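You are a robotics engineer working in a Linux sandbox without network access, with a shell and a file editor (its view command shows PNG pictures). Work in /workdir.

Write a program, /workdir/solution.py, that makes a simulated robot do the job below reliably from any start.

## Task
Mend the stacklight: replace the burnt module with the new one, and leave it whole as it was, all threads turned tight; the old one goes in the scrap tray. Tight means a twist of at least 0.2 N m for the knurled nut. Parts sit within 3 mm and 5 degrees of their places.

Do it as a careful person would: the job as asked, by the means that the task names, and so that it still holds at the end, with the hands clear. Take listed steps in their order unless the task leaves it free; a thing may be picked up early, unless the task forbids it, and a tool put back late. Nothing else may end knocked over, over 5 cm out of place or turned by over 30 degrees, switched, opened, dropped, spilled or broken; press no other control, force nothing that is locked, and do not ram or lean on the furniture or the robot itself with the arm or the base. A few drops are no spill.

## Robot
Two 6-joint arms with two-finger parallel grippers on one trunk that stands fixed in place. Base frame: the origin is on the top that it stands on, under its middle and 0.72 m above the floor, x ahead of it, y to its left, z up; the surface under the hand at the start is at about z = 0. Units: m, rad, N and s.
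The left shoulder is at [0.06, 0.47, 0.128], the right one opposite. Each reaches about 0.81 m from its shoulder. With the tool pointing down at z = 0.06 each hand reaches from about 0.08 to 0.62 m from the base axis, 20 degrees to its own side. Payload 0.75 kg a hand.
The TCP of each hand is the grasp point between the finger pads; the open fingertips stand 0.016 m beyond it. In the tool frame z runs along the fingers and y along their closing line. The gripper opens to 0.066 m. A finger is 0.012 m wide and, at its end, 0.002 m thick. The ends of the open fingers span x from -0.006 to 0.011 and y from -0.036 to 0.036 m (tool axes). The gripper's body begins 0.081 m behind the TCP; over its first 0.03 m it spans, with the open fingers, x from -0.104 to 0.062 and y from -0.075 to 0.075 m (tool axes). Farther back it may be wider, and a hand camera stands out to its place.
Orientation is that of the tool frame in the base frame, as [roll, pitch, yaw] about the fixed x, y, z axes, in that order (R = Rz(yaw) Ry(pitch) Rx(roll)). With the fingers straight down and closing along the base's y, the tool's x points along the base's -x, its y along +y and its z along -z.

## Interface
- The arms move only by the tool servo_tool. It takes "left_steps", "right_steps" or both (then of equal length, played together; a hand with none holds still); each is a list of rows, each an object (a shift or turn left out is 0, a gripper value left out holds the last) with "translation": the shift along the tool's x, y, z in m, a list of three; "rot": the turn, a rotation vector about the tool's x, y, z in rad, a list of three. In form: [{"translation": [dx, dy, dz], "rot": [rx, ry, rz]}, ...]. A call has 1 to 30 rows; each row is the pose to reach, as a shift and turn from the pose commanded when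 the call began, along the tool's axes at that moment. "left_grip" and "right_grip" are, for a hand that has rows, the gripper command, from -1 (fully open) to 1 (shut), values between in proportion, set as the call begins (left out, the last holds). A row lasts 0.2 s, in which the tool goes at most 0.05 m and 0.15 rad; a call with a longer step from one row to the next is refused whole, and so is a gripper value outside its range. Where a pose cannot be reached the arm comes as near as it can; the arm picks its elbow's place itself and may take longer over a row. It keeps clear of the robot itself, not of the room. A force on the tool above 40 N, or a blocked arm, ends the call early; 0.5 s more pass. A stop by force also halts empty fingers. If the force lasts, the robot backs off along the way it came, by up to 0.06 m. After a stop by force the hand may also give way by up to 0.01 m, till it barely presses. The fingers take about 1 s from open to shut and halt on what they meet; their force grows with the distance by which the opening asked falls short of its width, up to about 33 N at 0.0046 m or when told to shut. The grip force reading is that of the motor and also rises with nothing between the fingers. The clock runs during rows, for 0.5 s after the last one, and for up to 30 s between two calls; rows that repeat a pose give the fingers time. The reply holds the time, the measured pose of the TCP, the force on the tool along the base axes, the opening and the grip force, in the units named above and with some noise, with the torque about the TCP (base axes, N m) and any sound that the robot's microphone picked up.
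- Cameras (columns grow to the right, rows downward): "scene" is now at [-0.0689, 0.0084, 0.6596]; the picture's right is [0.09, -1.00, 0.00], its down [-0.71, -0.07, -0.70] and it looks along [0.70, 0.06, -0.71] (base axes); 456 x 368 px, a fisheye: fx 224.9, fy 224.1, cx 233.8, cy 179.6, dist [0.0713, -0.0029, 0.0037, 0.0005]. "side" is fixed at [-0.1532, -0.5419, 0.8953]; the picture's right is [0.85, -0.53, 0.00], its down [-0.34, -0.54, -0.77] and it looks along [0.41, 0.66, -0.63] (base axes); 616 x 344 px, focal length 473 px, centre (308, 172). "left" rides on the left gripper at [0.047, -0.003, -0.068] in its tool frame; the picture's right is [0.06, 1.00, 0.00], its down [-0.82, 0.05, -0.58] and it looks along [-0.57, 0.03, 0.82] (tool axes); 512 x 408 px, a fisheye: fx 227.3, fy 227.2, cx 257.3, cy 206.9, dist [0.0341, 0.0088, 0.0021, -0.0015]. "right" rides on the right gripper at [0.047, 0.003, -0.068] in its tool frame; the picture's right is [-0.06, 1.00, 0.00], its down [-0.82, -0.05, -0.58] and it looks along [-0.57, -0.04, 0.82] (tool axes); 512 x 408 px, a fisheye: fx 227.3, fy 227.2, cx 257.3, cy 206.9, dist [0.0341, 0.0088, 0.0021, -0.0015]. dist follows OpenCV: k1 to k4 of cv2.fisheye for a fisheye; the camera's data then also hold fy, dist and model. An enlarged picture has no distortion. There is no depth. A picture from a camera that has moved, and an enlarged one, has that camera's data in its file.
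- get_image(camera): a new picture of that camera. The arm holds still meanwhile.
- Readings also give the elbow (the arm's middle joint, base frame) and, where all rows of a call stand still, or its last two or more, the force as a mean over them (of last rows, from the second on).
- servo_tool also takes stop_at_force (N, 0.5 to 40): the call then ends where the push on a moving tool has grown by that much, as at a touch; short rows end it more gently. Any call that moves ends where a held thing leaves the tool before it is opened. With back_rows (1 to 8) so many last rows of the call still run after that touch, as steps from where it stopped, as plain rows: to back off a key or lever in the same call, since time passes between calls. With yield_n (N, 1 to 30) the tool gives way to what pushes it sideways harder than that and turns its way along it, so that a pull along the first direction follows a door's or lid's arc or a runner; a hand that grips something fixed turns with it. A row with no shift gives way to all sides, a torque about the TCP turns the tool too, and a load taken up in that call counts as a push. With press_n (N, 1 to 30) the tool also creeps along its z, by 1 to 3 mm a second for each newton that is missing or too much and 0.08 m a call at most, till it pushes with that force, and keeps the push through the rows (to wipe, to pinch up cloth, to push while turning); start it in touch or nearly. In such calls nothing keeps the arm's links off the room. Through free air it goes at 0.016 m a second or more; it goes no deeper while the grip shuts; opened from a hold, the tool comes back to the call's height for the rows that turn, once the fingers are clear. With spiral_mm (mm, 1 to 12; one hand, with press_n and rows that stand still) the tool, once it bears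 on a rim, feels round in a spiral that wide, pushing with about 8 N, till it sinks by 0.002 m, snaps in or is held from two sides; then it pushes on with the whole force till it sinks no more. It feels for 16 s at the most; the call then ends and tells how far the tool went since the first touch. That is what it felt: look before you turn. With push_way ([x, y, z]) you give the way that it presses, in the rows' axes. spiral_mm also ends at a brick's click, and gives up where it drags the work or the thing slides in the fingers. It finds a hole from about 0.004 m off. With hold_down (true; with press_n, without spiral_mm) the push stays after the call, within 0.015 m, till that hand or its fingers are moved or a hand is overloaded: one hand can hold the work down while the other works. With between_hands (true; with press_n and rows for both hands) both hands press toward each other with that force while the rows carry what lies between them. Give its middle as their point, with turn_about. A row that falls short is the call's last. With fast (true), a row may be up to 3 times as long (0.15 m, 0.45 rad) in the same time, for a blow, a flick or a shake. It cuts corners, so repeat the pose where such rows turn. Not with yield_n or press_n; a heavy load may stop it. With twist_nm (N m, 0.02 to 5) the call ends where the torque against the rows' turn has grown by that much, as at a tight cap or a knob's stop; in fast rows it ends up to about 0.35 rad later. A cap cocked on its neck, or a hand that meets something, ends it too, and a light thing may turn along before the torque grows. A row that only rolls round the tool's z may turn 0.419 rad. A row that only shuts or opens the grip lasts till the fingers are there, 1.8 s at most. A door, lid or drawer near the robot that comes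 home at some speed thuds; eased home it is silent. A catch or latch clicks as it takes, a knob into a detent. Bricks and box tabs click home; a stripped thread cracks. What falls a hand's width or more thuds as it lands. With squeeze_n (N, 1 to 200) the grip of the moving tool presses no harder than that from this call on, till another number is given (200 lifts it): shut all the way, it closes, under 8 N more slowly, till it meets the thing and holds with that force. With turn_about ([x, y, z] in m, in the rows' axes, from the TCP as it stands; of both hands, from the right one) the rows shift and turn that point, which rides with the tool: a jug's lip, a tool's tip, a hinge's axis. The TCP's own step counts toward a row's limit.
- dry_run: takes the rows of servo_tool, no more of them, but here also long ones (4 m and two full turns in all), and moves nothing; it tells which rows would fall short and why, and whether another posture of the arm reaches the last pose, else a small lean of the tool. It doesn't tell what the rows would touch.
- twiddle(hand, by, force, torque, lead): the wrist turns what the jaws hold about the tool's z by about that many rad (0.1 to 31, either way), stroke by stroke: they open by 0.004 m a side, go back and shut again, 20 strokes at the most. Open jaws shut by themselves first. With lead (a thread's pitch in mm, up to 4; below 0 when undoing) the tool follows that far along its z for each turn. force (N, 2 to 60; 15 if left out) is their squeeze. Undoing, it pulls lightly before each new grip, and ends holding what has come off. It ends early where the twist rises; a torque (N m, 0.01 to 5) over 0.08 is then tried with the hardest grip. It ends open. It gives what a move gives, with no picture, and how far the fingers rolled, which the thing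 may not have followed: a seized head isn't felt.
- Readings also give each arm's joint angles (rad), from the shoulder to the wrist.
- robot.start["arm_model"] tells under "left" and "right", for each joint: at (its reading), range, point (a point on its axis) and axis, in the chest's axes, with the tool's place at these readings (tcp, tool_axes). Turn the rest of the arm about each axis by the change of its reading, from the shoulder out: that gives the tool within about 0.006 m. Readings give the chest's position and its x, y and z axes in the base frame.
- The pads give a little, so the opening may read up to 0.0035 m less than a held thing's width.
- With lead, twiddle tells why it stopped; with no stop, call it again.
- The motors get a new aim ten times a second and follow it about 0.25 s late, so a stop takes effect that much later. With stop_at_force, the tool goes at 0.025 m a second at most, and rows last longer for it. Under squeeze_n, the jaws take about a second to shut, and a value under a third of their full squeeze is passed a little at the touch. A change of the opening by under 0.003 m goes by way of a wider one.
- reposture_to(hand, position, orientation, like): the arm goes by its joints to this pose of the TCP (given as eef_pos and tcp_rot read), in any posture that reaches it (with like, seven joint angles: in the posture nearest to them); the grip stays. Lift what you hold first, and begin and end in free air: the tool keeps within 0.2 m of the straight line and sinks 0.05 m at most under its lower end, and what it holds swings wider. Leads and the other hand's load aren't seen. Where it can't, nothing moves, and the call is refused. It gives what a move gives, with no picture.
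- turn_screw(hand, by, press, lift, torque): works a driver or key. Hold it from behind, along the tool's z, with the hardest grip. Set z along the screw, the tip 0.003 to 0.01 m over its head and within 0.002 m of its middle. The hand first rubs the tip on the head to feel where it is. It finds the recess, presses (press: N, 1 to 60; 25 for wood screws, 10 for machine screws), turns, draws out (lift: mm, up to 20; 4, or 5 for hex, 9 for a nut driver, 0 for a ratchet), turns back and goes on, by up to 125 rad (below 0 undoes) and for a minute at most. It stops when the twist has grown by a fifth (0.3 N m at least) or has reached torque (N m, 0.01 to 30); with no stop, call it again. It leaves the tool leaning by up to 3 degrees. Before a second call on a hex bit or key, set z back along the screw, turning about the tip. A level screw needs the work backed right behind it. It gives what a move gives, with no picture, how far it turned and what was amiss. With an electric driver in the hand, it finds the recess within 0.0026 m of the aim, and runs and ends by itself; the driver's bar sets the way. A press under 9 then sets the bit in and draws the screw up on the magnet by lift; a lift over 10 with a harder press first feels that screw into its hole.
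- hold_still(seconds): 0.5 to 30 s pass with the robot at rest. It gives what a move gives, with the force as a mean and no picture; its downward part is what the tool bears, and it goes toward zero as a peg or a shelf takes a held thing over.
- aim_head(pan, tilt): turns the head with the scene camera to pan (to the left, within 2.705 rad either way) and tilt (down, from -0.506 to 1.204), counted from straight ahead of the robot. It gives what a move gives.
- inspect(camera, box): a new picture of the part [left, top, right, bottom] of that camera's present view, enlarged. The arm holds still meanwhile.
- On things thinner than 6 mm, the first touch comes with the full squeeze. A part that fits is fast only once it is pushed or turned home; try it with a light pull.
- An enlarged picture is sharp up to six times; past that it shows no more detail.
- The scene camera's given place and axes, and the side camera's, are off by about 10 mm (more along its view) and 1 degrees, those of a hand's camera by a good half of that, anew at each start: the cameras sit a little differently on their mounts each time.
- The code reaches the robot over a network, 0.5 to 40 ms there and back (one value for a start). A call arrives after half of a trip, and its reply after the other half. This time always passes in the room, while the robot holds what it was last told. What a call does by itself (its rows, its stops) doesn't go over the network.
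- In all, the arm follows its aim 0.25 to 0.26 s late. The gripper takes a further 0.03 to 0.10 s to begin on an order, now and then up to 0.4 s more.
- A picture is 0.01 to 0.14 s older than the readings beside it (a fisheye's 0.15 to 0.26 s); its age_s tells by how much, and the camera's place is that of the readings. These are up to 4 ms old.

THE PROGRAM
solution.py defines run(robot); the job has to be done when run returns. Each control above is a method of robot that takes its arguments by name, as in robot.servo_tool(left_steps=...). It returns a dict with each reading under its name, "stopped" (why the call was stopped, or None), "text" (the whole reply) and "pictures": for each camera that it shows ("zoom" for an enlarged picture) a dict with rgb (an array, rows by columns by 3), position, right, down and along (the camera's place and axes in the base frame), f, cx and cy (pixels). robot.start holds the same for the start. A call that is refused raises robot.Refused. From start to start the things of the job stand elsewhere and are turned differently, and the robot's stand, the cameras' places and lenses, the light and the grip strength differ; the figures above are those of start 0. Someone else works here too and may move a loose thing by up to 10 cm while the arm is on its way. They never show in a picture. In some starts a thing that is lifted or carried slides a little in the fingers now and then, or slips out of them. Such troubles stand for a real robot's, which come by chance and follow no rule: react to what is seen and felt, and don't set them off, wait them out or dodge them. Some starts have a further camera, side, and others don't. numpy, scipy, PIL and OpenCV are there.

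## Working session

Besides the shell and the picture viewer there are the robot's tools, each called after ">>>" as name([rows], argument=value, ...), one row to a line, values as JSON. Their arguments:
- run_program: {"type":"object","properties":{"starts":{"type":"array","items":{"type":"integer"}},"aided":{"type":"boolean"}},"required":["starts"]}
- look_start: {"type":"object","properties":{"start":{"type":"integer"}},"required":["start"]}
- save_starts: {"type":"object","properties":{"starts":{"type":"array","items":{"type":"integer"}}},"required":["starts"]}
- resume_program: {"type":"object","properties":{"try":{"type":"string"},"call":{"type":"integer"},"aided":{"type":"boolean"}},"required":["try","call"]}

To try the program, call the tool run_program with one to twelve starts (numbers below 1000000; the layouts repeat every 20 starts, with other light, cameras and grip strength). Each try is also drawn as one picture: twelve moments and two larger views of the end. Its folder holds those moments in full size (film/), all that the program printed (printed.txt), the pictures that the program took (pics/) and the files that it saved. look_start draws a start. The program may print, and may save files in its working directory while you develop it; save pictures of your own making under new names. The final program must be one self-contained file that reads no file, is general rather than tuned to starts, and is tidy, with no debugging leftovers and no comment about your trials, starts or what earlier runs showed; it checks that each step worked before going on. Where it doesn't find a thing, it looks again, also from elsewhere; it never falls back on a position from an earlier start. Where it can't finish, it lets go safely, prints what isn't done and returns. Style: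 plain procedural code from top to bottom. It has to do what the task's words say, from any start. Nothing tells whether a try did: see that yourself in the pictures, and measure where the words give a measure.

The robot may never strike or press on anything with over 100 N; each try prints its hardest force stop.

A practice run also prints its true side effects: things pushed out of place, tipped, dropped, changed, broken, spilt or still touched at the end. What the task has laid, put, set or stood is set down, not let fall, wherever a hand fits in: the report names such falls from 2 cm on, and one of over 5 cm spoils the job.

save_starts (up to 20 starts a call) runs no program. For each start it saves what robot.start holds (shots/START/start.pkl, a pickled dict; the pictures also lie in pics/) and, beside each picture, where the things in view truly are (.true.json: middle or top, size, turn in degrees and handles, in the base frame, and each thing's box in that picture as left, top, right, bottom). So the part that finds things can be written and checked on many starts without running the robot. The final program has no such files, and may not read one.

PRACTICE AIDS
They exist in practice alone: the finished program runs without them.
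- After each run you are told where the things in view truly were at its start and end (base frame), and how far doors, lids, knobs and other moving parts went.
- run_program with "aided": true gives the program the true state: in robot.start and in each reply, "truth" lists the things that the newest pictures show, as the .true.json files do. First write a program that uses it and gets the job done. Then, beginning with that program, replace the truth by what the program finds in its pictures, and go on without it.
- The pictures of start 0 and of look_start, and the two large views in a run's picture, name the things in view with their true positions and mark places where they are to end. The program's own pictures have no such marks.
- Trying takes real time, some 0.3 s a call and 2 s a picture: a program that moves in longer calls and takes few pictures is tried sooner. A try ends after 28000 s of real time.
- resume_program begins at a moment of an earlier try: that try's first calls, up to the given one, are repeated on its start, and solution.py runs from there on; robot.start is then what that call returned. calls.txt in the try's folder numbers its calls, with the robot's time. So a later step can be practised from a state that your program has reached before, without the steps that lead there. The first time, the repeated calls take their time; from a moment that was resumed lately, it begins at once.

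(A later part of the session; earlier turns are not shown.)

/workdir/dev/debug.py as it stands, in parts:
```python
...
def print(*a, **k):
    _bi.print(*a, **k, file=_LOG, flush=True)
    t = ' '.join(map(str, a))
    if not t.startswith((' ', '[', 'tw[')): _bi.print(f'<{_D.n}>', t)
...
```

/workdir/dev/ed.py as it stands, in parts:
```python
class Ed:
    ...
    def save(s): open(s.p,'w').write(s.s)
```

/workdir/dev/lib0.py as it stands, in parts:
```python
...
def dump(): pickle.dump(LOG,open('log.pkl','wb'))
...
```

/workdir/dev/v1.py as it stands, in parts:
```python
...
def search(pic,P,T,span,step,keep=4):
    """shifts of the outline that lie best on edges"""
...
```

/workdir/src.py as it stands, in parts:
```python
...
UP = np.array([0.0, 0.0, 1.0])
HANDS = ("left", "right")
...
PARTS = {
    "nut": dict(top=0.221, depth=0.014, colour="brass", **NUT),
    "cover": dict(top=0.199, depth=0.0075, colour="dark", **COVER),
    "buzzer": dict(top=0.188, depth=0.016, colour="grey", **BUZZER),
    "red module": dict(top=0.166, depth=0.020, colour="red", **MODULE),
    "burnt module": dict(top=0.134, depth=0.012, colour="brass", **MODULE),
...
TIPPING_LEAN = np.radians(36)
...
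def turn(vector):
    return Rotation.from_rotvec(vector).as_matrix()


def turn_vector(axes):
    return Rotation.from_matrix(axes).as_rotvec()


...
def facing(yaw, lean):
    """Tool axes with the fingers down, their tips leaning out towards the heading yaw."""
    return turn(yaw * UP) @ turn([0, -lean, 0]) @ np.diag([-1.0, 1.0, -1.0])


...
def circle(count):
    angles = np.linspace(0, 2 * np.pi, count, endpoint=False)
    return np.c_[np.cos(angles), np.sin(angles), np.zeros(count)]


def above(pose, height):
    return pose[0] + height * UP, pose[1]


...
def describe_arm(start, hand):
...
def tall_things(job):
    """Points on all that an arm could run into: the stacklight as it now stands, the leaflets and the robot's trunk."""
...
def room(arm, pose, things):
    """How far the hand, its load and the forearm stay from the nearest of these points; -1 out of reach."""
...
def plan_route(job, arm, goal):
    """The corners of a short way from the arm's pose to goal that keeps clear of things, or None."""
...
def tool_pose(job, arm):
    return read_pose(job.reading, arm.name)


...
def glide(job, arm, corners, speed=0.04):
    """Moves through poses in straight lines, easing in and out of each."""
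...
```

View /workdir/dev/m.png

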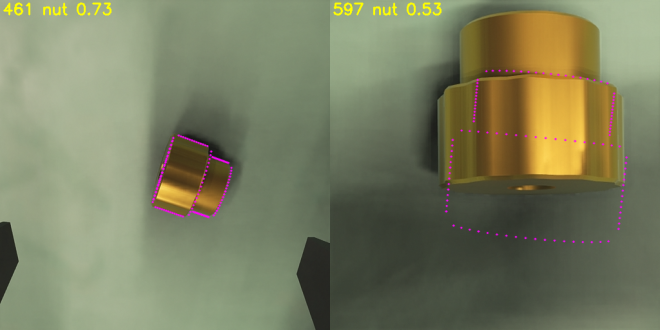

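```bash
cd /workdir && grep -h -o "left hand out of reach.*" runs/031_start35/log.txt | sed -n '1p;19p;20p;21p;22p;23p' | cut -c1-330; grep -rh -o "\(left\|right\) hand out of reach.*" runs/02[1-9]*/log.txt runs/03*/log.txt | cut -c1-130 | sed 's/[0-9.]\+/N/g' | sort | uniq -c; grep -rl "dry_run" runs/*/calls.txt dev/*.py 2>/dev/null | head; python3 -c "
import cv2
im=cv2.imread('start0/pics/000_side.png'); cv2.imwrite('dev/m.png',cv2.resize(im,None,fx=1.6,fy=1.6,interpolation=cv2.INTER_CUBIC))"
```

```text
left hand out of reach, approached as far as the arm can: row 1 (row 1: the arm would meet the robot's body; short by 0.005 m and 0.0 rad)"]
left hand out of reach, approached as far as the arm can: row 21 (row 21: joint 5 at its end (1 is at the shoulder); short by 0.006 m and 0.017 rad)']
left hand out of reach, approached as far as the arm can: row 1 (row 1: the arm would meet the robot's body; short by 0.004 m and 0.0 rad)"]
left hand out of reach, approached as far as the arm can: row 1 (row 1: the arm would meet the robot's body; short by 0.004 m and 0.0 rad)"]
left hand out of reach, approached as far as the arm can: row 1 (row 1: the arm would meet the robot's body; short by 0.003 m and 0.0 rad)"]
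left hand out of reach, approached as far as the arm can: row 20 (row 20: joint 5 at its end (1 is at the shoulder); short by 0.014 m and 0.052 rad)']
      3 left hand out of reach, approached as far as the arm can: row N (row N: joint N at its end (N is at the shoulder); short by N
      1 left hand out of reach, approached as far as the arm can: row N (row N: the arm can't take that pose from this posture; short by
      2 left hand out of reach, approached as far as the arm can: row N (row N: the arm is stretched; short by N m and N rad)']
     25 left hand out of reach, approached as far as the arm can: row N (row N: the arm would meet the robot's body; short by N m and 
      1 right hand out of reach, approached as far as the arm can: row N (row N: joint N at its end (N is at the shoulder); short by N
      3 right hand out of reach, approached as far as the arm can: row N (row N: the arm is stretched; short by N m and N rad)']
runs/003_start0/calls.txt
```

View /workdir/dev/m.png

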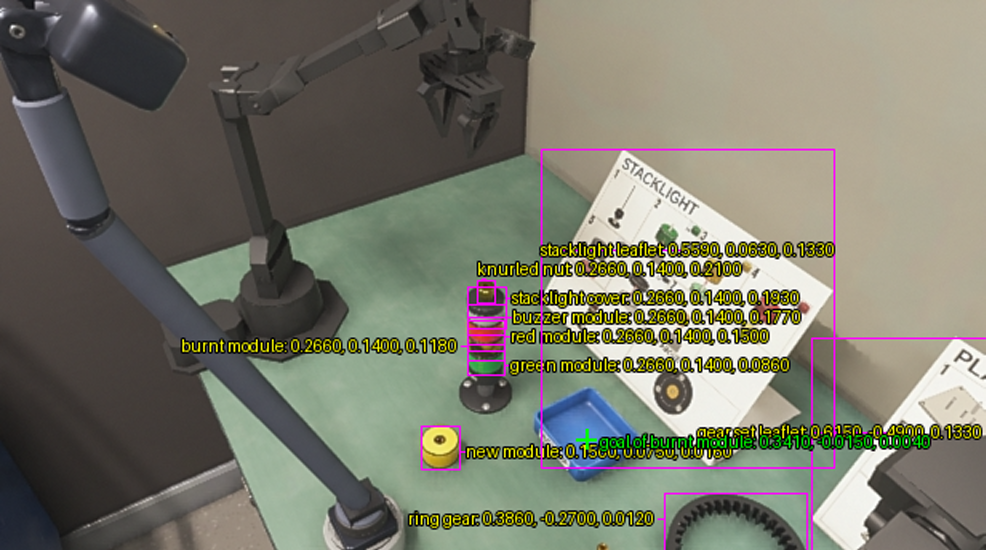

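```bash
cd /workdir && grep -n -i -B1 -A3 "fall\|reach" runs/003_start0/printed.txt | cut -c1-420 | head -24; grep -n dry_run runs/003_start0/calls.txt | head -2 | cut -c1-200
cat > solution.py <<'P'
import numpy as np
def run(robot):
    for rows in ([{"translation":[0,0,0.1]},{"translation":[0.1,0,0.2],"rot":[0,0.3,0]}], [{"translation":[0,0,0.1]},{"translation":[0.26,0.1,0.32],"rot":[0,0,0]}],[{"translation":[-0.6,0,0.1]},{"translation":[0,0,0.1]}]):
        r=robot.dry_run(left_steps=rows)
        print({k:v for k,v in r.items() if k!='pictures'})
P
```

```text
58-5.04 times; it has an f, cx and cy of its own {'position': array([0.2387, 0.1794, 0.3278]), 'right': array([ 0.8154,  0.579 , -0.0008]), 'down': array([ 0.4724, -0.6645,  0.579 ]), 'along': array([ 0.3347, -0.4725, -0.8153]), 'f': 1146.0, 'cx': 239.7, 'cy': 858.1, 'age_s': 0.242, 'rgb': (512, 512, 3)}
59:left hand would fall short: row 1 (row 1: the arm is stretched; short by 0.181 m and 0.0 rad; no clear posture reaches the last pose from here)
60-t: 32.3
61-left_eef_pos: [0.2668, 0.1408, 0.2598]
62-left_tcp_rot: [-3.141, 0.005, 2.129]
39:39 30.4 s dry_run
```

>>> run_program(starts=[0], aided=true)

```text
start 0: the program ran to its end; ended at 0 s after 3 calls; force stops 0; side effects: none; picture: runs/032_start0/film.png
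truly, at the start (base frame, m): green module middle [0.266, 0.14, 0.086], turned -90.0 degrees; new module middle [0.15, 0.075, 0.016], turned 59.0 degrees; red module middle [0.266, 0.14, 0.15], turned -90.0 degrees; buzzer module middle [0.266, 0.14, 0.177], turned -90.0 degrees; stacklight cover middle [0.266, 0.14, 0.193], turned -90.0 degrees; knurled nut middle [0.266, 0.14, 0.21], turned -90.0 degrees; burnt module middle [0.266, 0.14, 0.118], turned -90.0 degrees; scrap tray top [0.341, -0.015, 0.004], turned -90.0 degrees; thumb nut middle [0.216, -0.43, 0.011], turned -90.0 degrees; flanged bush middle [0.241, -0.348, 0.018], turned -90.0 degrees; flanged bush middle [0.241, -0.292, 0.018], turned -90.0 degrees; ring gear middle [0.386, -0.27, 0.012], turned -90.0 degrees; gear set leaflet middle [0.615, -0.49, 0.133], turned -90.0 degrees; flanged bush middle [0.241, -0.236, 0.018], turned -90.0 degrees; flanged bush middle [0.241, -0.18, 0.018], turned -90.0 degrees; stacklight leaflet middle [0.559, 0.063, 0.133], turned -90.0 degrees
truly, at the end (base frame, m): green module middle [0.266, 0.14, 0.086], turned -90.0 degrees; new module middle [0.15, 0.075, 0.016], turned 59.0 degrees; red module middle [0.266, 0.14, 0.15], turned -90.0 degrees; buzzer module middle [0.266, 0.14, 0.177], turned -90.0 degrees; stacklight cover middle [0.266, 0.14, 0.193], turned -90.0 degrees; knurled nut middle [0.266, 0.14, 0.21], turned -90.0 degrees; burnt module middle [0.266, 0.14, 0.118], turned -90.0 degrees; scrap tray top [0.341, -0.015, 0.004], turned -90.0 degrees; thumb nut middle [0.216, -0.43, 0.011], turned -90.0 degrees; flanged bush middle [0.241, -0.348, 0.018], turned -90.0 degrees; flanged bush middle [0.241, -0.292, 0.018], turned -90.0 degrees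; ring gear middle [0.386, -0.27, 0.012], turned -90.0 degrees; gear set leaflet middle [0.615, -0.49, 0.133], turned -90.0 degrees; flanged bush middle [0.241, -0.236, 0.018], turned -90.0 degrees; flanged bush middle [0.241, -0.18, 0.018], turned -90.0 degrees; stacklight leaflet middle [0.559, 0.063, 0.133], turned -90.0 degrees
.473 m and 0.0 rad; another posture of the arm reaches the last pose)', 'left hand would fall short': 'row 1, 2 (row 1: joint 5 at its end (1 is at the shoulder); short by 0.473 m and 0.0 rad; another posture of the arm reaches the last pose)', 'truth': [{'name': 'green module', 'centre': [0.266, 0.14, 0.086], 'size': [0.054, 0.054, 0.032], 'yaw': -90.0, 'tilt': 0, 'foot_top_z': [0.07, 0.102]}, {'name': 'new module', 'centre': [0.15, 0.075, 0.016], 'size': [0.054, 0.054, 0.032], 'yaw': 59.0, 'tilt': 0, 'foot_top_z': [0.0, 0.032]}, {'name': 'red module', 'centre': [0.266, 0.14, 0.15], 'size': [0.054, 0.054, 0.032], 'yaw': -90.0, 'tilt': 0, 'foot_top_z': [0.134, 0.166]}, {'name': 'buzzer module', 'centre': [0.266, 0.14, 0.177], 'size': [0.054, 0.054, 0.022], 'yaw': -90.0, 'tilt': 0, 'foot_top_z': [0.166, 0.188]}, {'name': 'stacklight cover', 'centre': [0.266, 0.14, 0.193], 'size': [0.054, 0.054, 0.011], 'yaw': -90.0, 'tilt': 0, 'foot_top_z': [0.188, 0.199]}, {'name': 'knurled nut', 'centre': [0.266, 0.14, 0.21], 'size': [0.026, 0.026, 0.022], 'yaw': -90.0, 'tilt': 0, 'foot_top_z': [0.199, 0.221]}, {'name': 'burnt module', 'centre': [0.266, 0.14, 0.118], 'size': [0.054, 0.054, 0.032], 'yaw': -90.0, 'tilt': 0, 'foot_top_z': [0.102, 0.134]}, {'name': 'scrap tray', 'top': [0.341, -0.015, 0.004], 'size': [0.112, 0.102], 'yaw': -90.0}, {'name': 'thumb nut', 'centre': [0.216, -0.43, 0.011], 'size': [0.026, 0.026, 0.022], 'yaw': -90.0, 'tilt': 0, 'foot_top_z':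 [0.0, 0.022]}, {'name': 'flanged bush', 'centre': [0.241, -0.348, 0.018], 'size': [0.023, 0.023, 0.036], 'yaw': -90.0, 'tilt': 0, 'foot_top_z': [0.0, 0.036]}, {'name': 'flanged bush', 'centre': [0.241, -0.292, 0.018], 'size': [0.023, 0.023, 0.036], 'yaw': -90.0, 'tilt': 0, 'foot_top_z': [0.0, 0.036]}, {'name': 'ring gear', 'centre': [0.386, -0.27, 0.012], 'size': [0.174, 0.171, 0.024], 'yaw': -90.0, 'tilt': 0, 'foot_top_z': [0.0, 0.024]}, {'name': 'gear set leaflet', 'centre': [0.615, -0.49, 0.133], 'size': [0.42, 0.193, 0.265], 'yaw': -90.0, 'tilt': 0, 'foot_top_z': [0.0, 0.265]}, {'name': 'flanged bush', 'centre': [0.241, -0.236, 0.018], 'size': [0.023, 0.023, 0.036], 'yaw': -90.0, 'tilt': 0, 'foot_top_z': [0.0, 0.036]}, {'name': 'flanged bush', 'centre': [0.241, -0.18, 0.018], 'size': [0.023, 0.023, 0.036], 'yaw': -90.0, 'tilt': 0, 'foot_top_z': [0.0, 0.036]}, {'name': 'stacklight leaflet', 'centre': [0.559, 0.063, 0.133], 'size': [0.42, 0.193, 0.265], 'yaw': -90.0, 'tilt': 0, 'foot_top_z': [0.0, 0.265]}]}
```

```bash
cd /workdir && python3 - <<'P'
import re
for l in open('runs/032_start0/printed.txt'):
    m=re.search(r"'text': (.{0,200})",l); print(m and m.group(1), '|', re.findall(r"'(stopped)': (\w+)",l), "fall short" in l)
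P
```

```text
'every row is in reach', 'every row is in reach': '', 'truth': [{'name': 'green module', 'centre': [0.266, 0.14, 0.086], 'size': [0.054, 0.054, 0.032], 'yaw': -90.0, 'tilt': 0, 'foot_top_z': [0.07, 0. | [('stopped', 'None')] False
"left hand would fall short: row 2 (row 2: the arm would meet the robot's body; short by 0.085 m and 0.0 rad; no clear posture reaches the last pose from here)", 'left hand would fall short': "row 2 ( | [('stopped', 'None')] True
'left hand would fall short: row 1, 2 (row 1: joint 5 at its end (1 is at the shoulder); short by 0.473 m and 0.0 rad; another posture of the arm reaches the last pose)', 'left hand would fall short': | [('stopped', 'None')] True
```

```bash
cd /workdir && python3 - <<'P'
from dev.ed import Ed
e=Ed()
e.sub('''def plan_route(job, arm, goal):
    """The corners of a short way from the arm's pose to goal that keeps clear of things, or None."""
    things = tall_things(job)
    start = arm.aim
''','''def plan_route(job, arm, goal, start=None):
    """The corners of a short way from start, or the arm's pose, to goal that keeps clear of things, or None."""
    things = tall_things(job)
    start = start or arm.aim
''')
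e.sub('''def play(job, arm, poses, **options):''','''def as_rows(arm, poses):
    position, axes = arm.aim
    return {arm.name + "_steps": [{"translation": ((p - position) @ axes).tolist(),
                                   "rot": turn_vector(axes.T @ a).tolist()} for p, a in poses]}


def can_visit(job, arm, stops):
    """Whether the robot finds that the arm can come down on each of these poses in turn, with some play all round."""
    poses = [arm.aim]
    for position, axes in stops:
        over = above((position, axes), 0.065)
        route = plan_route(job, arm, over, poses[-1])
        if route is None:
            return False
        poses += route + [(position + 0.018 * way, axes) for way in circle(4)] + [over]
    with suppress(job.robot.Refused):
        return "fall short" not in job.robot.dry_run(**as_rows(arm, poses))["text"]
    return False


def play(job, arm, poses, **options):''')
e.rep('''        position, axes = arm.aim
        batch = poses[first:first + 30]''','''        arm.aim = tool_pose(job, arm) if''','''        batch = poses[first:first + 30]
        job.reading = job.robot.servo_tool(**as_rows(arm, batch), **options)
''')
e.save()
P
cat > dev/sweep.py <<'P'

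def run(robot):
    import pickle
    parts = {name: Record(name=name, place="stack", **shape) for name, shape in PARTS.items()}
    job = Record(robot=robot, reading=robot.start, parts=parts, arms={hand: describe_arm(robot.start, hand) for hand in HANDS}, foot=np.array([2.,0,0]), leaflet=np.array([[2.,0,0]]))
    for arm in job.arms.values():
        glide(job, arm, [(arm.home[0] * [1, 1, 0] + arm.aim[0][2] * UP, arm.home[1]), arm.home]); arm.outboard=0.3
    rng=np.random.default_rng(0); arm=job.arms['left']; out=[]; things=tall_things(job)
    while len(out)<400:
        p=np.array([rng.uniform(0.03,0.36),rng.uniform(-0.05,0.55),0.016]); A=facing(rng.uniform(-np.pi,np.pi),rng.choice([0,TIPPING_LEAN,TIPPING_LEAN]))@turn(rng.choice([0,np.pi])*UP)
        gap=min(room(arm,above((p,A),z),things) for z in (0,0.04,0.08))
        if gap<0.002 or (gap>0.07 and rng.random()<0.7): continue
        route=plan_route(job,arm,above((p,A),0.065))
        if route is None: continue
        out.append((p,A,gap,len(route),robot.dry_run(**as_rows(arm,route+[(p,A)]))['text']))
    pickle.dump((out,job.arms),open('sweep.pkl','wb'))
P
cat src.py dev/sweep.py > solution.py
```

```text
(no output)
```

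>>> run_program(starts=[8], aided=true)

```text
start 8: the program ran to its end; ended at 46 s after 402 calls; force stops 0; side effects: none; picture: runs/033_start8/film.png
truly, at the start (base frame, m): green module middle [0.316, 0.24, 0.086], turned -90.0 degrees; new module middle [0.184, 0.086, 0.016], turned -101.0 degrees; red module middle [0.316, 0.24, 0.15], turned -90.0 degrees; buzzer module middle [0.316, 0.24, 0.177], turned -90.0 degrees; stacklight cover middle [0.316, 0.24, 0.193], turned -90.0 degrees; knurled nut middle [0.316, 0.24, 0.21], turned -90.0 degrees; burnt module middle [0.316, 0.24, 0.118], turned -90.0 degrees; scrap tray top [0.391, 0.085, 0.004], turned -90.0 degrees; thumb nut middle [0.266, -0.33, 0.011], turned -90.0 degrees; flanged bush middle [0.291, -0.248, 0.018], turned -90.0 degrees; flanged bush middle [0.291, -0.192, 0.018], turned -90.0 degrees; socket middle [0.066, 0.18, 0.014], turned -96.0 degrees; gear set leaflet middle [0.665, -0.39, 0.133], turned -90.0 degrees
truly, at the end (base frame, m): green module middle [0.316, 0.24, 0.086], turned -90.0 degrees; new module middle [0.184, 0.086, 0.016], turned -101.0 degrees; red module middle [0.316, 0.24, 0.15], turned -90.0 degrees; buzzer module middle [0.316, 0.24, 0.177], turned -90.0 degrees; stacklight cover middle [0.316, 0.24, 0.193], turned -90.0 degrees; knurled nut middle [0.316, 0.24, 0.21], turned -90.0 degrees; burnt module middle [0.316, 0.24, 0.118], turned -90.0 degrees; scrap tray top [0.391, 0.085, 0.004], turned -90.0 degrees; thumb nut middle [0.266, -0.33, 0.011], turned -90.0 degrees; flanged bush middle [0.291, -0.248, 0.018], turned -90.0 degrees; flanged bush middle [0.291, -0.192, 0.018], turned -90.0 degrees; gear set leaflet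 middle [0.665, -0.39, 0.133], turned -90.0 degrees
```

```bash
cd /workdir && ls && wc -l src.py && sed -n 1,420p src.py
```

```text
dev
log.txt
mk.sh
pics
runs
shots
solution.py
src.py
start0
1645 src.py
"""Mend the stacklight: strip it down to the burnt module, scrap that, fit the new one and rebuild it.

Units are m, rad, N and s. A pose is a pair (position, axes). A part's pose is that of the middle of its top face.
"""
from contextlib import suppress
from types import SimpleNamespace as Record

import cv2
import numpy as np
from scipy.ndimage import maximum_filter
from scipy.optimize import least_squares
from scipy.spatial.transform import Rotation

UP = np.array([0.0, 0.0, 1.0])
HANDS = ("left", "right")

# The product. Its parts are made of cylinders (bodies). Rings are their circular edges that show from above or below,
# rims those that show from the side; all are (radius, how far below the top face). Flanks are (radius, from, to).
# A part's depth is how far down the fingertips take it.
RADIUS = 0.027
FLANGE = (0.042, 0.003)
ROD_TOP = 0.215
THREAD_START = 0.205
PITCH = 0.001
NUT = dict(height=0.022, radius=0.013, bodies=[(0.013, 0.0134), (0.01, 0.022)],
           rings=[(0.00345, 0), (0.004, 0.022), (0.0096, 0.022)], rims=[(0.0125, 0), (0.0126, 0.0134), (0.0097, 0.022)],
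           flanks=[(0.0128, 0.0015, 0.012), (0.01, 0.015, 0.021)])
COVER = dict(height=0.011, radius=RADIUS, bodies=[(RADIUS, 0.011)], rings=[(0.0061, 0), (RADIUS, 0)],
             rims=[(RADIUS, 0), (RADIUS, 0.011)], flanks=[(RADIUS, 0.001, 0.01)])
BUZZER, MODULE = (dict(height=height, radius=RADIUS, bodies=[(RADIUS, height)],
                       rings=[(radius, below) for radius in (0.0051, 0.009, 0.0248, RADIUS) for below in (0, height)],
                       rims=[(RADIUS, below) for below in (0, 0.003, height - 0.003, height)],
                       flanks=[(0.0262, 0.005, height - 0.005)]) for height in (0.022, 0.032))
PARTS = {
    "nut": dict(top=0.221, depth=0.014, colour="brass", **NUT),
    "cover": dict(top=0.199, depth=0.0075, colour="dark", **COVER),
    "buzzer": dict(top=0.188, depth=0.016, colour="grey", **BUZZER),
    "red module": dict(top=0.166, depth=0.020, colour="red", **MODULE),
    "burnt module": dict(top=0.134, depth=0.012, colour="brass", **MODULE),
    "new module": dict(top=0.134, depth=0.012, colour="yellow", **MODULE),
    "green module": dict(top=0.102, depth=0.012, colour="green", **MODULE),
}
HUES = dict(red=(-40, 35), brass=(35, 73), yellow=(73, 120))
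TRAY_FLOOR = 0.004
TO_DO = dict(bench="take the {} off", tray="put the {} in the scrap tray", stack="put the {} on",
             tight="screw the {} tight")

# The wrist's twist at which the nut counts as tight, with a margin over the 0.2 N m that the job asks for, and the
# lesser twist that will do where the fingers keep sliding on it.
TIGHT = 0.35
FIRM = 0.27
FINE_TURN = 0.08
TOUCH = 5.0
TIPPING_LEAN = np.radians(36)

# The hand, in its tool frame. Boxes are (x from, x to, |y| from, |y| to, z from, z to).
TIP = 0.016
TIP_X = (-0.0017, 0.0083)
OPENING = 0.0663
HAND_BOXES = np.array([
    (-0.006, 0.011, 0.033, 0.040, 0.004, TIP),
    (-0.015, 0.016, 0.033, 0.052, -0.020, 0.004),
    (-0.035, 0.030, 0.033, 0.075, -0.081, -0.020),
    (0.025, 0.070, -0.025, 0.025, -0.081, -0.058),
    (-0.104, 0.062, -0.075, 0.075, -0.111, -0.081),
    (-0.110, 0.065, -0.085, 0.085, -0.160, -0.111),
])
FOREARM_RADIUS = 0.04
NEAREST_WALL = 0.115

# Outlines are fitted at no more than so many pixels a metre.
FINEST = 3700

# The top-down map of the bench.
CELL = 0.003
GRID = np.stack(np.meshgrid(np.arange(-0.1, 0.7, CELL), np.arange(-0.6, 0.6, CELL), [0.0], indexing="ij"), -1)[:, :, 0]


class GiveUp(Exception):
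    """The job cannot be finished."""


class Setback(Exception):
    """A step failed in a way that a fresh look and a new attempt may put right."""


# ---------------------------------------------------------------- geometry

def unit(v):
    return v / np.maximum(np.linalg.norm(v, axis=-1, keepdims=True), 1e-12)


def turn(vector):
    return Rotation.from_rotvec(vector).as_matrix()


def turn_vector(axes):
    return Rotation.from_matrix(axes).as_rotvec()


def swing(a, b):
    """The least turn that takes the direction a to the direction b."""
    return turn(unit(np.cross(a, b)) * np.arctan2(np.linalg.norm(np.cross(a, b)), a @ b))


def facing(yaw, lean):
    """Tool axes with the fingers down, their tips leaning out towards the heading yaw."""
    return turn(yaw * UP) @ turn([0, -lean, 0]) @ np.diag([-1.0, 1.0, -1.0])


def heading(v):
    return np.arctan2(v[1], v[0])


def level(yaw):
    return np.array([np.cos(yaw), np.sin(yaw), 0.0])


def apart(a, b):
    """The level distance between points."""
    return np.linalg.norm((a - b)[..., :2], axis=-1)


def circle(count):
    angles = np.linspace(0, 2 * np.pi, count, endpoint=False)
    return np.c_[np.cos(angles), np.sin(angles), np.zeros(count)]


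def above(pose, height):
    return pose[0] + height * UP, pose[1]


def is_standing(pose):
    return pose[1][2, 2] > 0.9


def between(a, b, shares):
    """Poses on the straight way from pose a to pose b."""
    whole = turn_vector(b[1] @ a[1].T)
    return [(a[0] + s * (b[0] - a[0]), turn(s * whole) @ a[1]) for s in shares]


def steps_between(a, b, shift, angle):
    """How many steps of at most that shift and angle lead from pose a to pose b."""
    turned = np.linalg.norm(turn_vector(b[1] @ a[1].T))
    return int(np.ceil(max(np.linalg.norm(b[0] - a[0]) / shift, turned / angle, 1)))


# ---------------------------------------------------------------- fitting outlines to a picture

def as_picture(data):
    return Record(rgb=data["rgb"], position=np.array(data["position"], float),
                  axes=np.array([data["right"], data["down"], data["along"]], float).T,
                  focal=np.array([data["f"], data.get("fy", data["f"])]), middle=np.array([data["cx"], data["cy"]]),
                  dist=data["dist"] if data.get("model") == "fisheye" else None,
                  tones=cv2.GaussianBlur(16 * np.sqrt(data["rgb"].astype(np.float32)), (0, 0), 1.0))


def against_mat(picture, detail):
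    """The picture with outlines against the green mat brought out, and only that share of all other edges."""
    logs = np.log(cv2.GaussianBlur(picture.rgb.astype(np.float32), (0, 0), 1.5) + 8)
    red = logs[..., 0] - logs[..., 1]
    unlike = cv2.morphologyEx(np.minimum(abs(red - np.median(red)), 0.16), cv2.MORPH_CLOSE, np.ones((5, 5), np.uint8))
    return Record(**{**vars(picture), "tones": np.dstack([detail * picture.tones, 350 * unlike])})


def reduced(picture, scale):
    """A picture with its edges made smaller by that scale, where that is under 1."""
    if scale >= 1:
        return picture
    tones = cv2.resize(picture.tones, None, fx=scale, fy=scale, interpolation=cv2.INTER_AREA)
    return Record(**{**vars(picture), "tones": tones, "focal": scale * picture.focal, "middle": scale * picture.middle})


def pixels(picture, points):
    """Where points show in a picture, as (column, row) of its array."""
    seen = (points - picture.position) @ picture.axes
    if picture.dist is None:
        scale = 1 / np.maximum(seen[..., 2], 1e-3)
    else:
        off = np.maximum(np.linalg.norm(seen[..., :2], axis=-1), 1e-9)
        angle = np.minimum(np.arctan2(off, seen[..., 2]), 1.6)
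        scale = angle * (1 + sum(k * angle ** (2 * i + 2) for i, k in enumerate(picture.dist))) / off
    return picture.middle - 0.5 + picture.focal * seen[..., :2] * scale[..., None]


def sample(image, where):
    where = where.astype(np.float32)
    return cv2.remap(image, where[..., 0], where[..., 1], cv2.INTER_LINEAR)


def in_view(picture, where):
    return np.all((where > 3) & (where < np.array(picture.tones.shape[1::-1]) - 4), axis=-1)


def edge_lines(picture, points, tangents):
    """The pixels of points on an outline, and the outline's normals there."""
    where = pixels(picture, points)
    along = unit(pixels(picture, points + 1e-4 * tangents) - where)
    return where, np.c_[along[:, 1], -along[:, 0]]


def finger_outline():
    """Points and tangents on the edges of the open fingertips, in the tool frame."""
    points, tangents = [], []
    for side in (-1, 1):
        far, near = (np.array([x, side * OPENING / 2, TIP]) for x in TIP_X)
        for corner, way, length in ((far, [1, 0, 0], 0.008), (far, [-0.37, 0.104 * side, -1], 0.02),
                                    (near + [0, 0.0018 * side, 0], [0.19, 0.46 * side, -1], 0.02)):
            points.append(corner + np.outer(np.linspace(0.002, length, 14), way))
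            tangents.append(np.tile(way, (14, 1)))
    return np.vstack(points), np.vstack(tangents)


def hidden(points, eye, bodies):
    """Which points lie behind one of these bodies as seen from eye, all in the part's frame."""
    sight = eye - points + 1e-9
    nearest = -(points * sight)[:, :2].sum(1) / (sight[:, :2] ** 2).sum(1)
    behind = np.zeros(len(points), bool)
    for radius, below in bodies:
        enter, leave = np.sort((np.array([5e-5 - below, -5e-5]) - points[:, 2:]) / sight[:, 2:]).clip(0, 1).T
        passing = apart(points + np.clip(nearest, enter, leave)[:, None] * sight, 0)
        behind |= (leave > enter) & (passing < radius - 1e-6)
    return behind


def ring_outline(rings, bodies, eye):
    """Points and tangents on those arcs of a round part's rings that show clearly from eye, in the part's frame."""
    points, tangents = [], []
    for radius, below in rings:
        out = circle(int(72 * np.sqrt(radius / RADIUS)))
        ring = radius * out - below * UP
        clear = ~hidden(ring, eye, bodies)
        if radius == RADIUS and (eye[2] < -below if below else eye[2] > 0):
            clear &= ((eye - ring) * out).sum(1) < 0
        points.append(ring[clear])
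        tangents.append(np.cross(UP, out[clear]))
    return np.vstack(points), np.vstack(tangents)


def knurl_outline(nut, eye):
    """Points and tangents on the twelve-pointed edges of the nut's knurl."""
    corners = circle(24) * np.tile([0.013, 0.0121], 12)[:, None]
    sides = np.roll(corners, -1, axis=0) - corners
    star = np.vstack([corners + share * sides for share in (0.25, 0.5, 0.75)])
    near, below = unit(star) @ unit(eye * [1, 1, 0]) > 0.7, nut.bodies[0][1]
    points, tangents = np.vstack([star, star - below * UP]), np.tile(unit(sides), (6, 1))
    clear = np.r_[near | (eye[2] > 0), near | (eye[2] < -below)] & ~hidden(points, eye, nut.bodies[1:])
    return points[clear], tangents[clear]


def side_outline(part, eye):
    """Points and tangents on the flanks and rims of a part that is seen from the side."""
    points, tangents = [], []
    for radius, start, end in part.flanks:
        half = np.arccos(radius / max(apart(eye, 0), radius))
        for angle in (heading(eye) - half, heading(eye) + half):
            points += [radius * level(angle) - below * UP for below in np.linspace(start, end, 14)]
            tangents += [UP] * 14
    near = np.arcsin(np.linspace(-0.88, 0.88, 18))
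    for radius, below in part.rims:
        for angle in heading(eye) + np.r_[near, near + np.pi]:
            points.append(radius * level(angle) - below * UP)
            tangents.append(level(angle + np.pi / 2))
    points, tangents = np.array(points), np.array(tangents)
    clear = ~hidden(points * [1.045, 1.045, 1], eye, part.bodies)
    return points[clear], tangents[clear]


def part_outline(part, eye):
    """Points and tangents on the edges that a part shows to an eye, in the part's frame."""
    rise = abs(unit(eye + part.height / 2 * UP)[2])
    pieces = [ring_outline(part.rings, part.bodies, eye)] if rise > 0.4 else []
    if rise < 0.65:
        pieces.append(side_outline(part, eye))
    elif part.name == "nut":
        pieces.append(knurl_outline(part, eye))
    return tuple(np.vstack(piece) for piece in zip(*pieces))


def best_shifts(picture, points, tangents, span, step):
    """The few shifts within span that lay an outline best on the picture's edges, each with its score."""
    down, right = np.gradient(picture.tones, axis=(0, 1))
    xx, yy, xy = (right * right).sum(2), (down * down).sum(2), (right * down).sum(2)
    strength = np.sqrt(xx + yy) + 1e-3
    field = np.dstack([xx - yy, 2 * xy]) / (strength * (strength + 5))[..., None]
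    blur = 0.6 * step * picture.focal[0] / np.linalg.norm(points.mean(0) - picture.position)
    field = cv2.GaussianBlur(field, (0, 0), max(blur, 0.7))
    ticks = [d * np.arange(-np.ceil(s / d), np.ceil(s / d) + 1) for s, d in zip(span, (step, step, 1.5 * step))]
    shifts = np.stack(np.meshgrid(*ticks, indexing="ij"), -1)
    nx, ny = edge_lines(picture, points, tangents)[1].T
    wanted = np.c_[nx * nx - ny * ny, 2 * nx * ny]
    score = np.array([(sample(field, pixels(picture, layer.reshape(-1, 1, 3) + points)) * wanted).sum((1, 2))
                      for layer in shifts]).reshape(shifts.shape[:3])
    peaks = score == maximum_filter(score, 3)
    return sorted(zip(score[peaks], shifts[peaks]), key=lambda peak: -peak[0])[:10]


def snap_to_edges(picture, outline, pose, tilt):
    """Refines a pose, which may tilt by about that much. Gives it and the share of the outline that lies on edges."""
    centre, axes = pose
    for reach in (7, 4, 2.5, 2):
        points, tangents = outline((picture.position - centre) @ axes)
        where, normals = edge_lines(picture, centre + points @ axes.T, tangents @ axes.T)
        shown = in_view(picture, where)
        if shown.sum() < 20:
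            return (centre, axes), 0.0
        points, where, normals = points[shown], where[shown], normals[shown]
        offsets = np.arange(-reach - 1.5, reach + 1.6, 0.5)
        profile = sample(picture.tones, where[:, None] + offsets[:, None] * normals[:, None])
        slope = np.linalg.norm(profile[:, 4:] - profile[:, :-4], axis=2) / 2
        before, at, after, offsets = slope[:, :-2], slope[:, 1:-1], slope[:, 2:], offsets[3:-3]
        crests = (at >= before) & (at >= after)
        best = np.argmax(crests * np.sqrt(np.minimum(at, 12)) * np.exp(-(offsets / reach) ** 2), axis=1)
        before, at, after = (values[np.arange(len(best)), best] for values in (before, at, after))
        fine = 0.25 * np.clip((before - after) / np.minimum(before - 2 * at + after, -1e-6), -1, 1)
        edges = where + (offsets[best] + fine)[:, None] * normals
        weight = np.clip((at - 1) / 3, 0, 1) * crests.any(1)

        def misses(change):
            moved = centre + change[:3] + points @ (turn(change[3:]) @ axes).T
            return ((pixels(picture, moved) - edges) * normals).sum(1)

        def costs(change):
            tilted = turn(change[3:]) @ axes[:, 2] - pose[1][:, 2]
            return np.r_[weight * misses(change), change[:3] / 0.01, change[3:] / 0.1, tilted / tilt]

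        change = least_squares(costs, np.zeros(6), loss="cauchy", f_scale=max(0.5, reach / 5),
                               x_scale=[1e-3] * 3 + [1e-2] * 3, max_nfev=12).x
        support = float(np.sum(weight * (np.abs(misses(change)) < 1.3)) / len(shown))
        centre, axes = centre + change[:3], turn(change[3:]) @ axes
    return (centre, axes), support


def fit_outline(picture, outline, guesses, span, tilt):
    """The pose within span of one of the guesses at which an outline fits the picture best, and how well (0 to 1)."""
    picture = reduced(picture, FINEST * np.linalg.norm(guesses[0][0] - picture.position) / picture.focal[0])
    starts, step = [], np.clip(span[0] / 10, 0.001, 0.002)
    for centre, axes in guesses:
        points, tangents = outline((picture.position - centre) @ axes)
        starts += [(score / len(points), (centre + shift, axes))
                   for score, shift in best_shifts(picture, centre + points @ axes.T, tangents @ axes.T, span, step)]
    starts.sort(key=lambda start: -start[0])

    def refined(best, start):
        pose, support = snap_to_edges(picture, outline, start, tilt)
        is_near = any(np.all(abs(pose[0] - guess[0]) < np.add(span, 0.008)) for guess in guesses)
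        return (pose, support) if is_near and support > best[1] else best

    best = (guesses[0], 0.0)
    for rank, (_, start) in enumerate(starts[:10 + len(guesses) // 2]):
        if rank < 4 or best[1] < 0.85:
            best = refined(best, start)
    (centre, axes), support = best
    for farther in (-0.08, -0.04, 0.04, 0.08) if support < 0.85 else ():
        best = refined(best, (centre + farther * (centre - picture.position), axes))
    return best


# ---------------------------------------------------------------- reading the bench by its colours

def colour_masks(picture):
    """Masks of the colours that matter, with the light's cast taken from the pale green mat."""
    logs = np.log(cv2.GaussianBlur(picture.rgb.astype(np.float32), (0, 0), 0.7) + 8)
    tints = np.dstack([logs[..., 0] - logs[..., 1], logs[..., 2] - logs[..., 1], logs.max(2)])
    bench = sample(tints, pixels(picture, GRID[50:170:3, 70:330:3])).reshape(-1, 3)
    pale = bench[(bench[:, 0] < -0.04) & (bench[:, 0] > -0.3) & (bench[:, 1] < 0) & (bench[:, 2] > 4)]
    cast = np.median(pale, axis=0) if len(pale) > 50 else np.array([-0.12, -0.18, 5.05])
    red, blue, light = (tints - cast - [0.16, 0.16, 0]).transpose(2, 0, 1)
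    mat = (abs(red + 0.17) < 0.1) & (abs(blue + 0.16) < 0.15) & (light > -1)
    plain = ~mat & (abs(red) < 0.2) & (abs(blue + 0.05) < 0.25)
    masks = dict(mat=mat, white=plain & (light > 0.1), dark=plain & (light < -0.35), grey=plain & (light < 0.3),
                 red=(red > 0.6) & (blue > -0.5), green=(red < -0.45) & (blue < -0.2), blue=(blue > 0.2) & (red < -0.2),
                 yellow=(blue < -0.6) & (abs(red - 0.03) < 0.15) & (light > -0.1),
                 brass=(blue < -0.45) & (red > 0.13) & (red < 0.6) & (light < 0.25))
    return {name: mask.astype(np.float32) for name, mask in masks.items()}


def top_view(picture, mask, height):
    """A mask as a map of the bench, for things that stand that high."""
    return sample(mask, pixels(picture, GRID + height * UP))


def mean_around(chart, inner, outer):
    """For each cell of a map, its mean over a ring about that cell."""
    ticks = CELL * np.arange(-int(outer / CELL), int(outer / CELL) + 1)
    radii = np.hypot(*np.meshgrid(ticks, ticks))
    kernel = ((radii >= inner) & (radii <= outer)).astype(np.float32)
    return cv2.filter2D(chart, -1, kernel / kernel.sum())


def best_cell(score):
    cell = np.unravel_index(np.argmax(score), score.shape)
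    return GRID[cell].copy(), score[cell]


def spot_stacklight(picture):
    """The foot of the column that shows red above green, or None."""
    masks = colour_masks(picture)
    wall = GRID + 0.8 * RADIUS * unit((picture.position - GRID) * [1, 1, 0])
    bands = [mean_around(sample(masks[colour], pixels(picture, wall + height * UP)), 0, 0.018)
             for colour, height in (("red", 0.150), ("green", 0.086))]
    foot, score = best_cell(bands[0] * bands[1])
    return foot if score > 0.08 else None


def spot_tray(picture):
    """The middle of the blue tray's floor, or None where it doesn't show whole."""
    blue = top_view(picture, colour_masks(picture)["blue"], 0.02) > 0.5
    blue = cv2.morphologyEx(blue.astype(np.uint8), cv2.MORPH_OPEN, np.ones((3, 3), np.uint8))
    for contour in cv2.findContours(blue, cv2.RETR_EXTERNAL, cv2.CHAIN_APPROX_NONE)[0]:
        (column, row), sides, _ = cv2.minAreaRect(contour)
        if min(sides) * CELL > 0.095 and max(sides) * CELL < 0.15 and cv2.contourArea(contour) * CELL ** 2 > 0.008:
            return GRID[0, 0] + [row * CELL, column * CELL, TRAY_FLOOR]
    return None


def leaflet_points(picture):
    """Points on the sloping white boards that stand behind the work."""
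    white = top_view(picture, colour_masks(picture)["white"], 0) * (GRID[..., 0] > 0.25)
```

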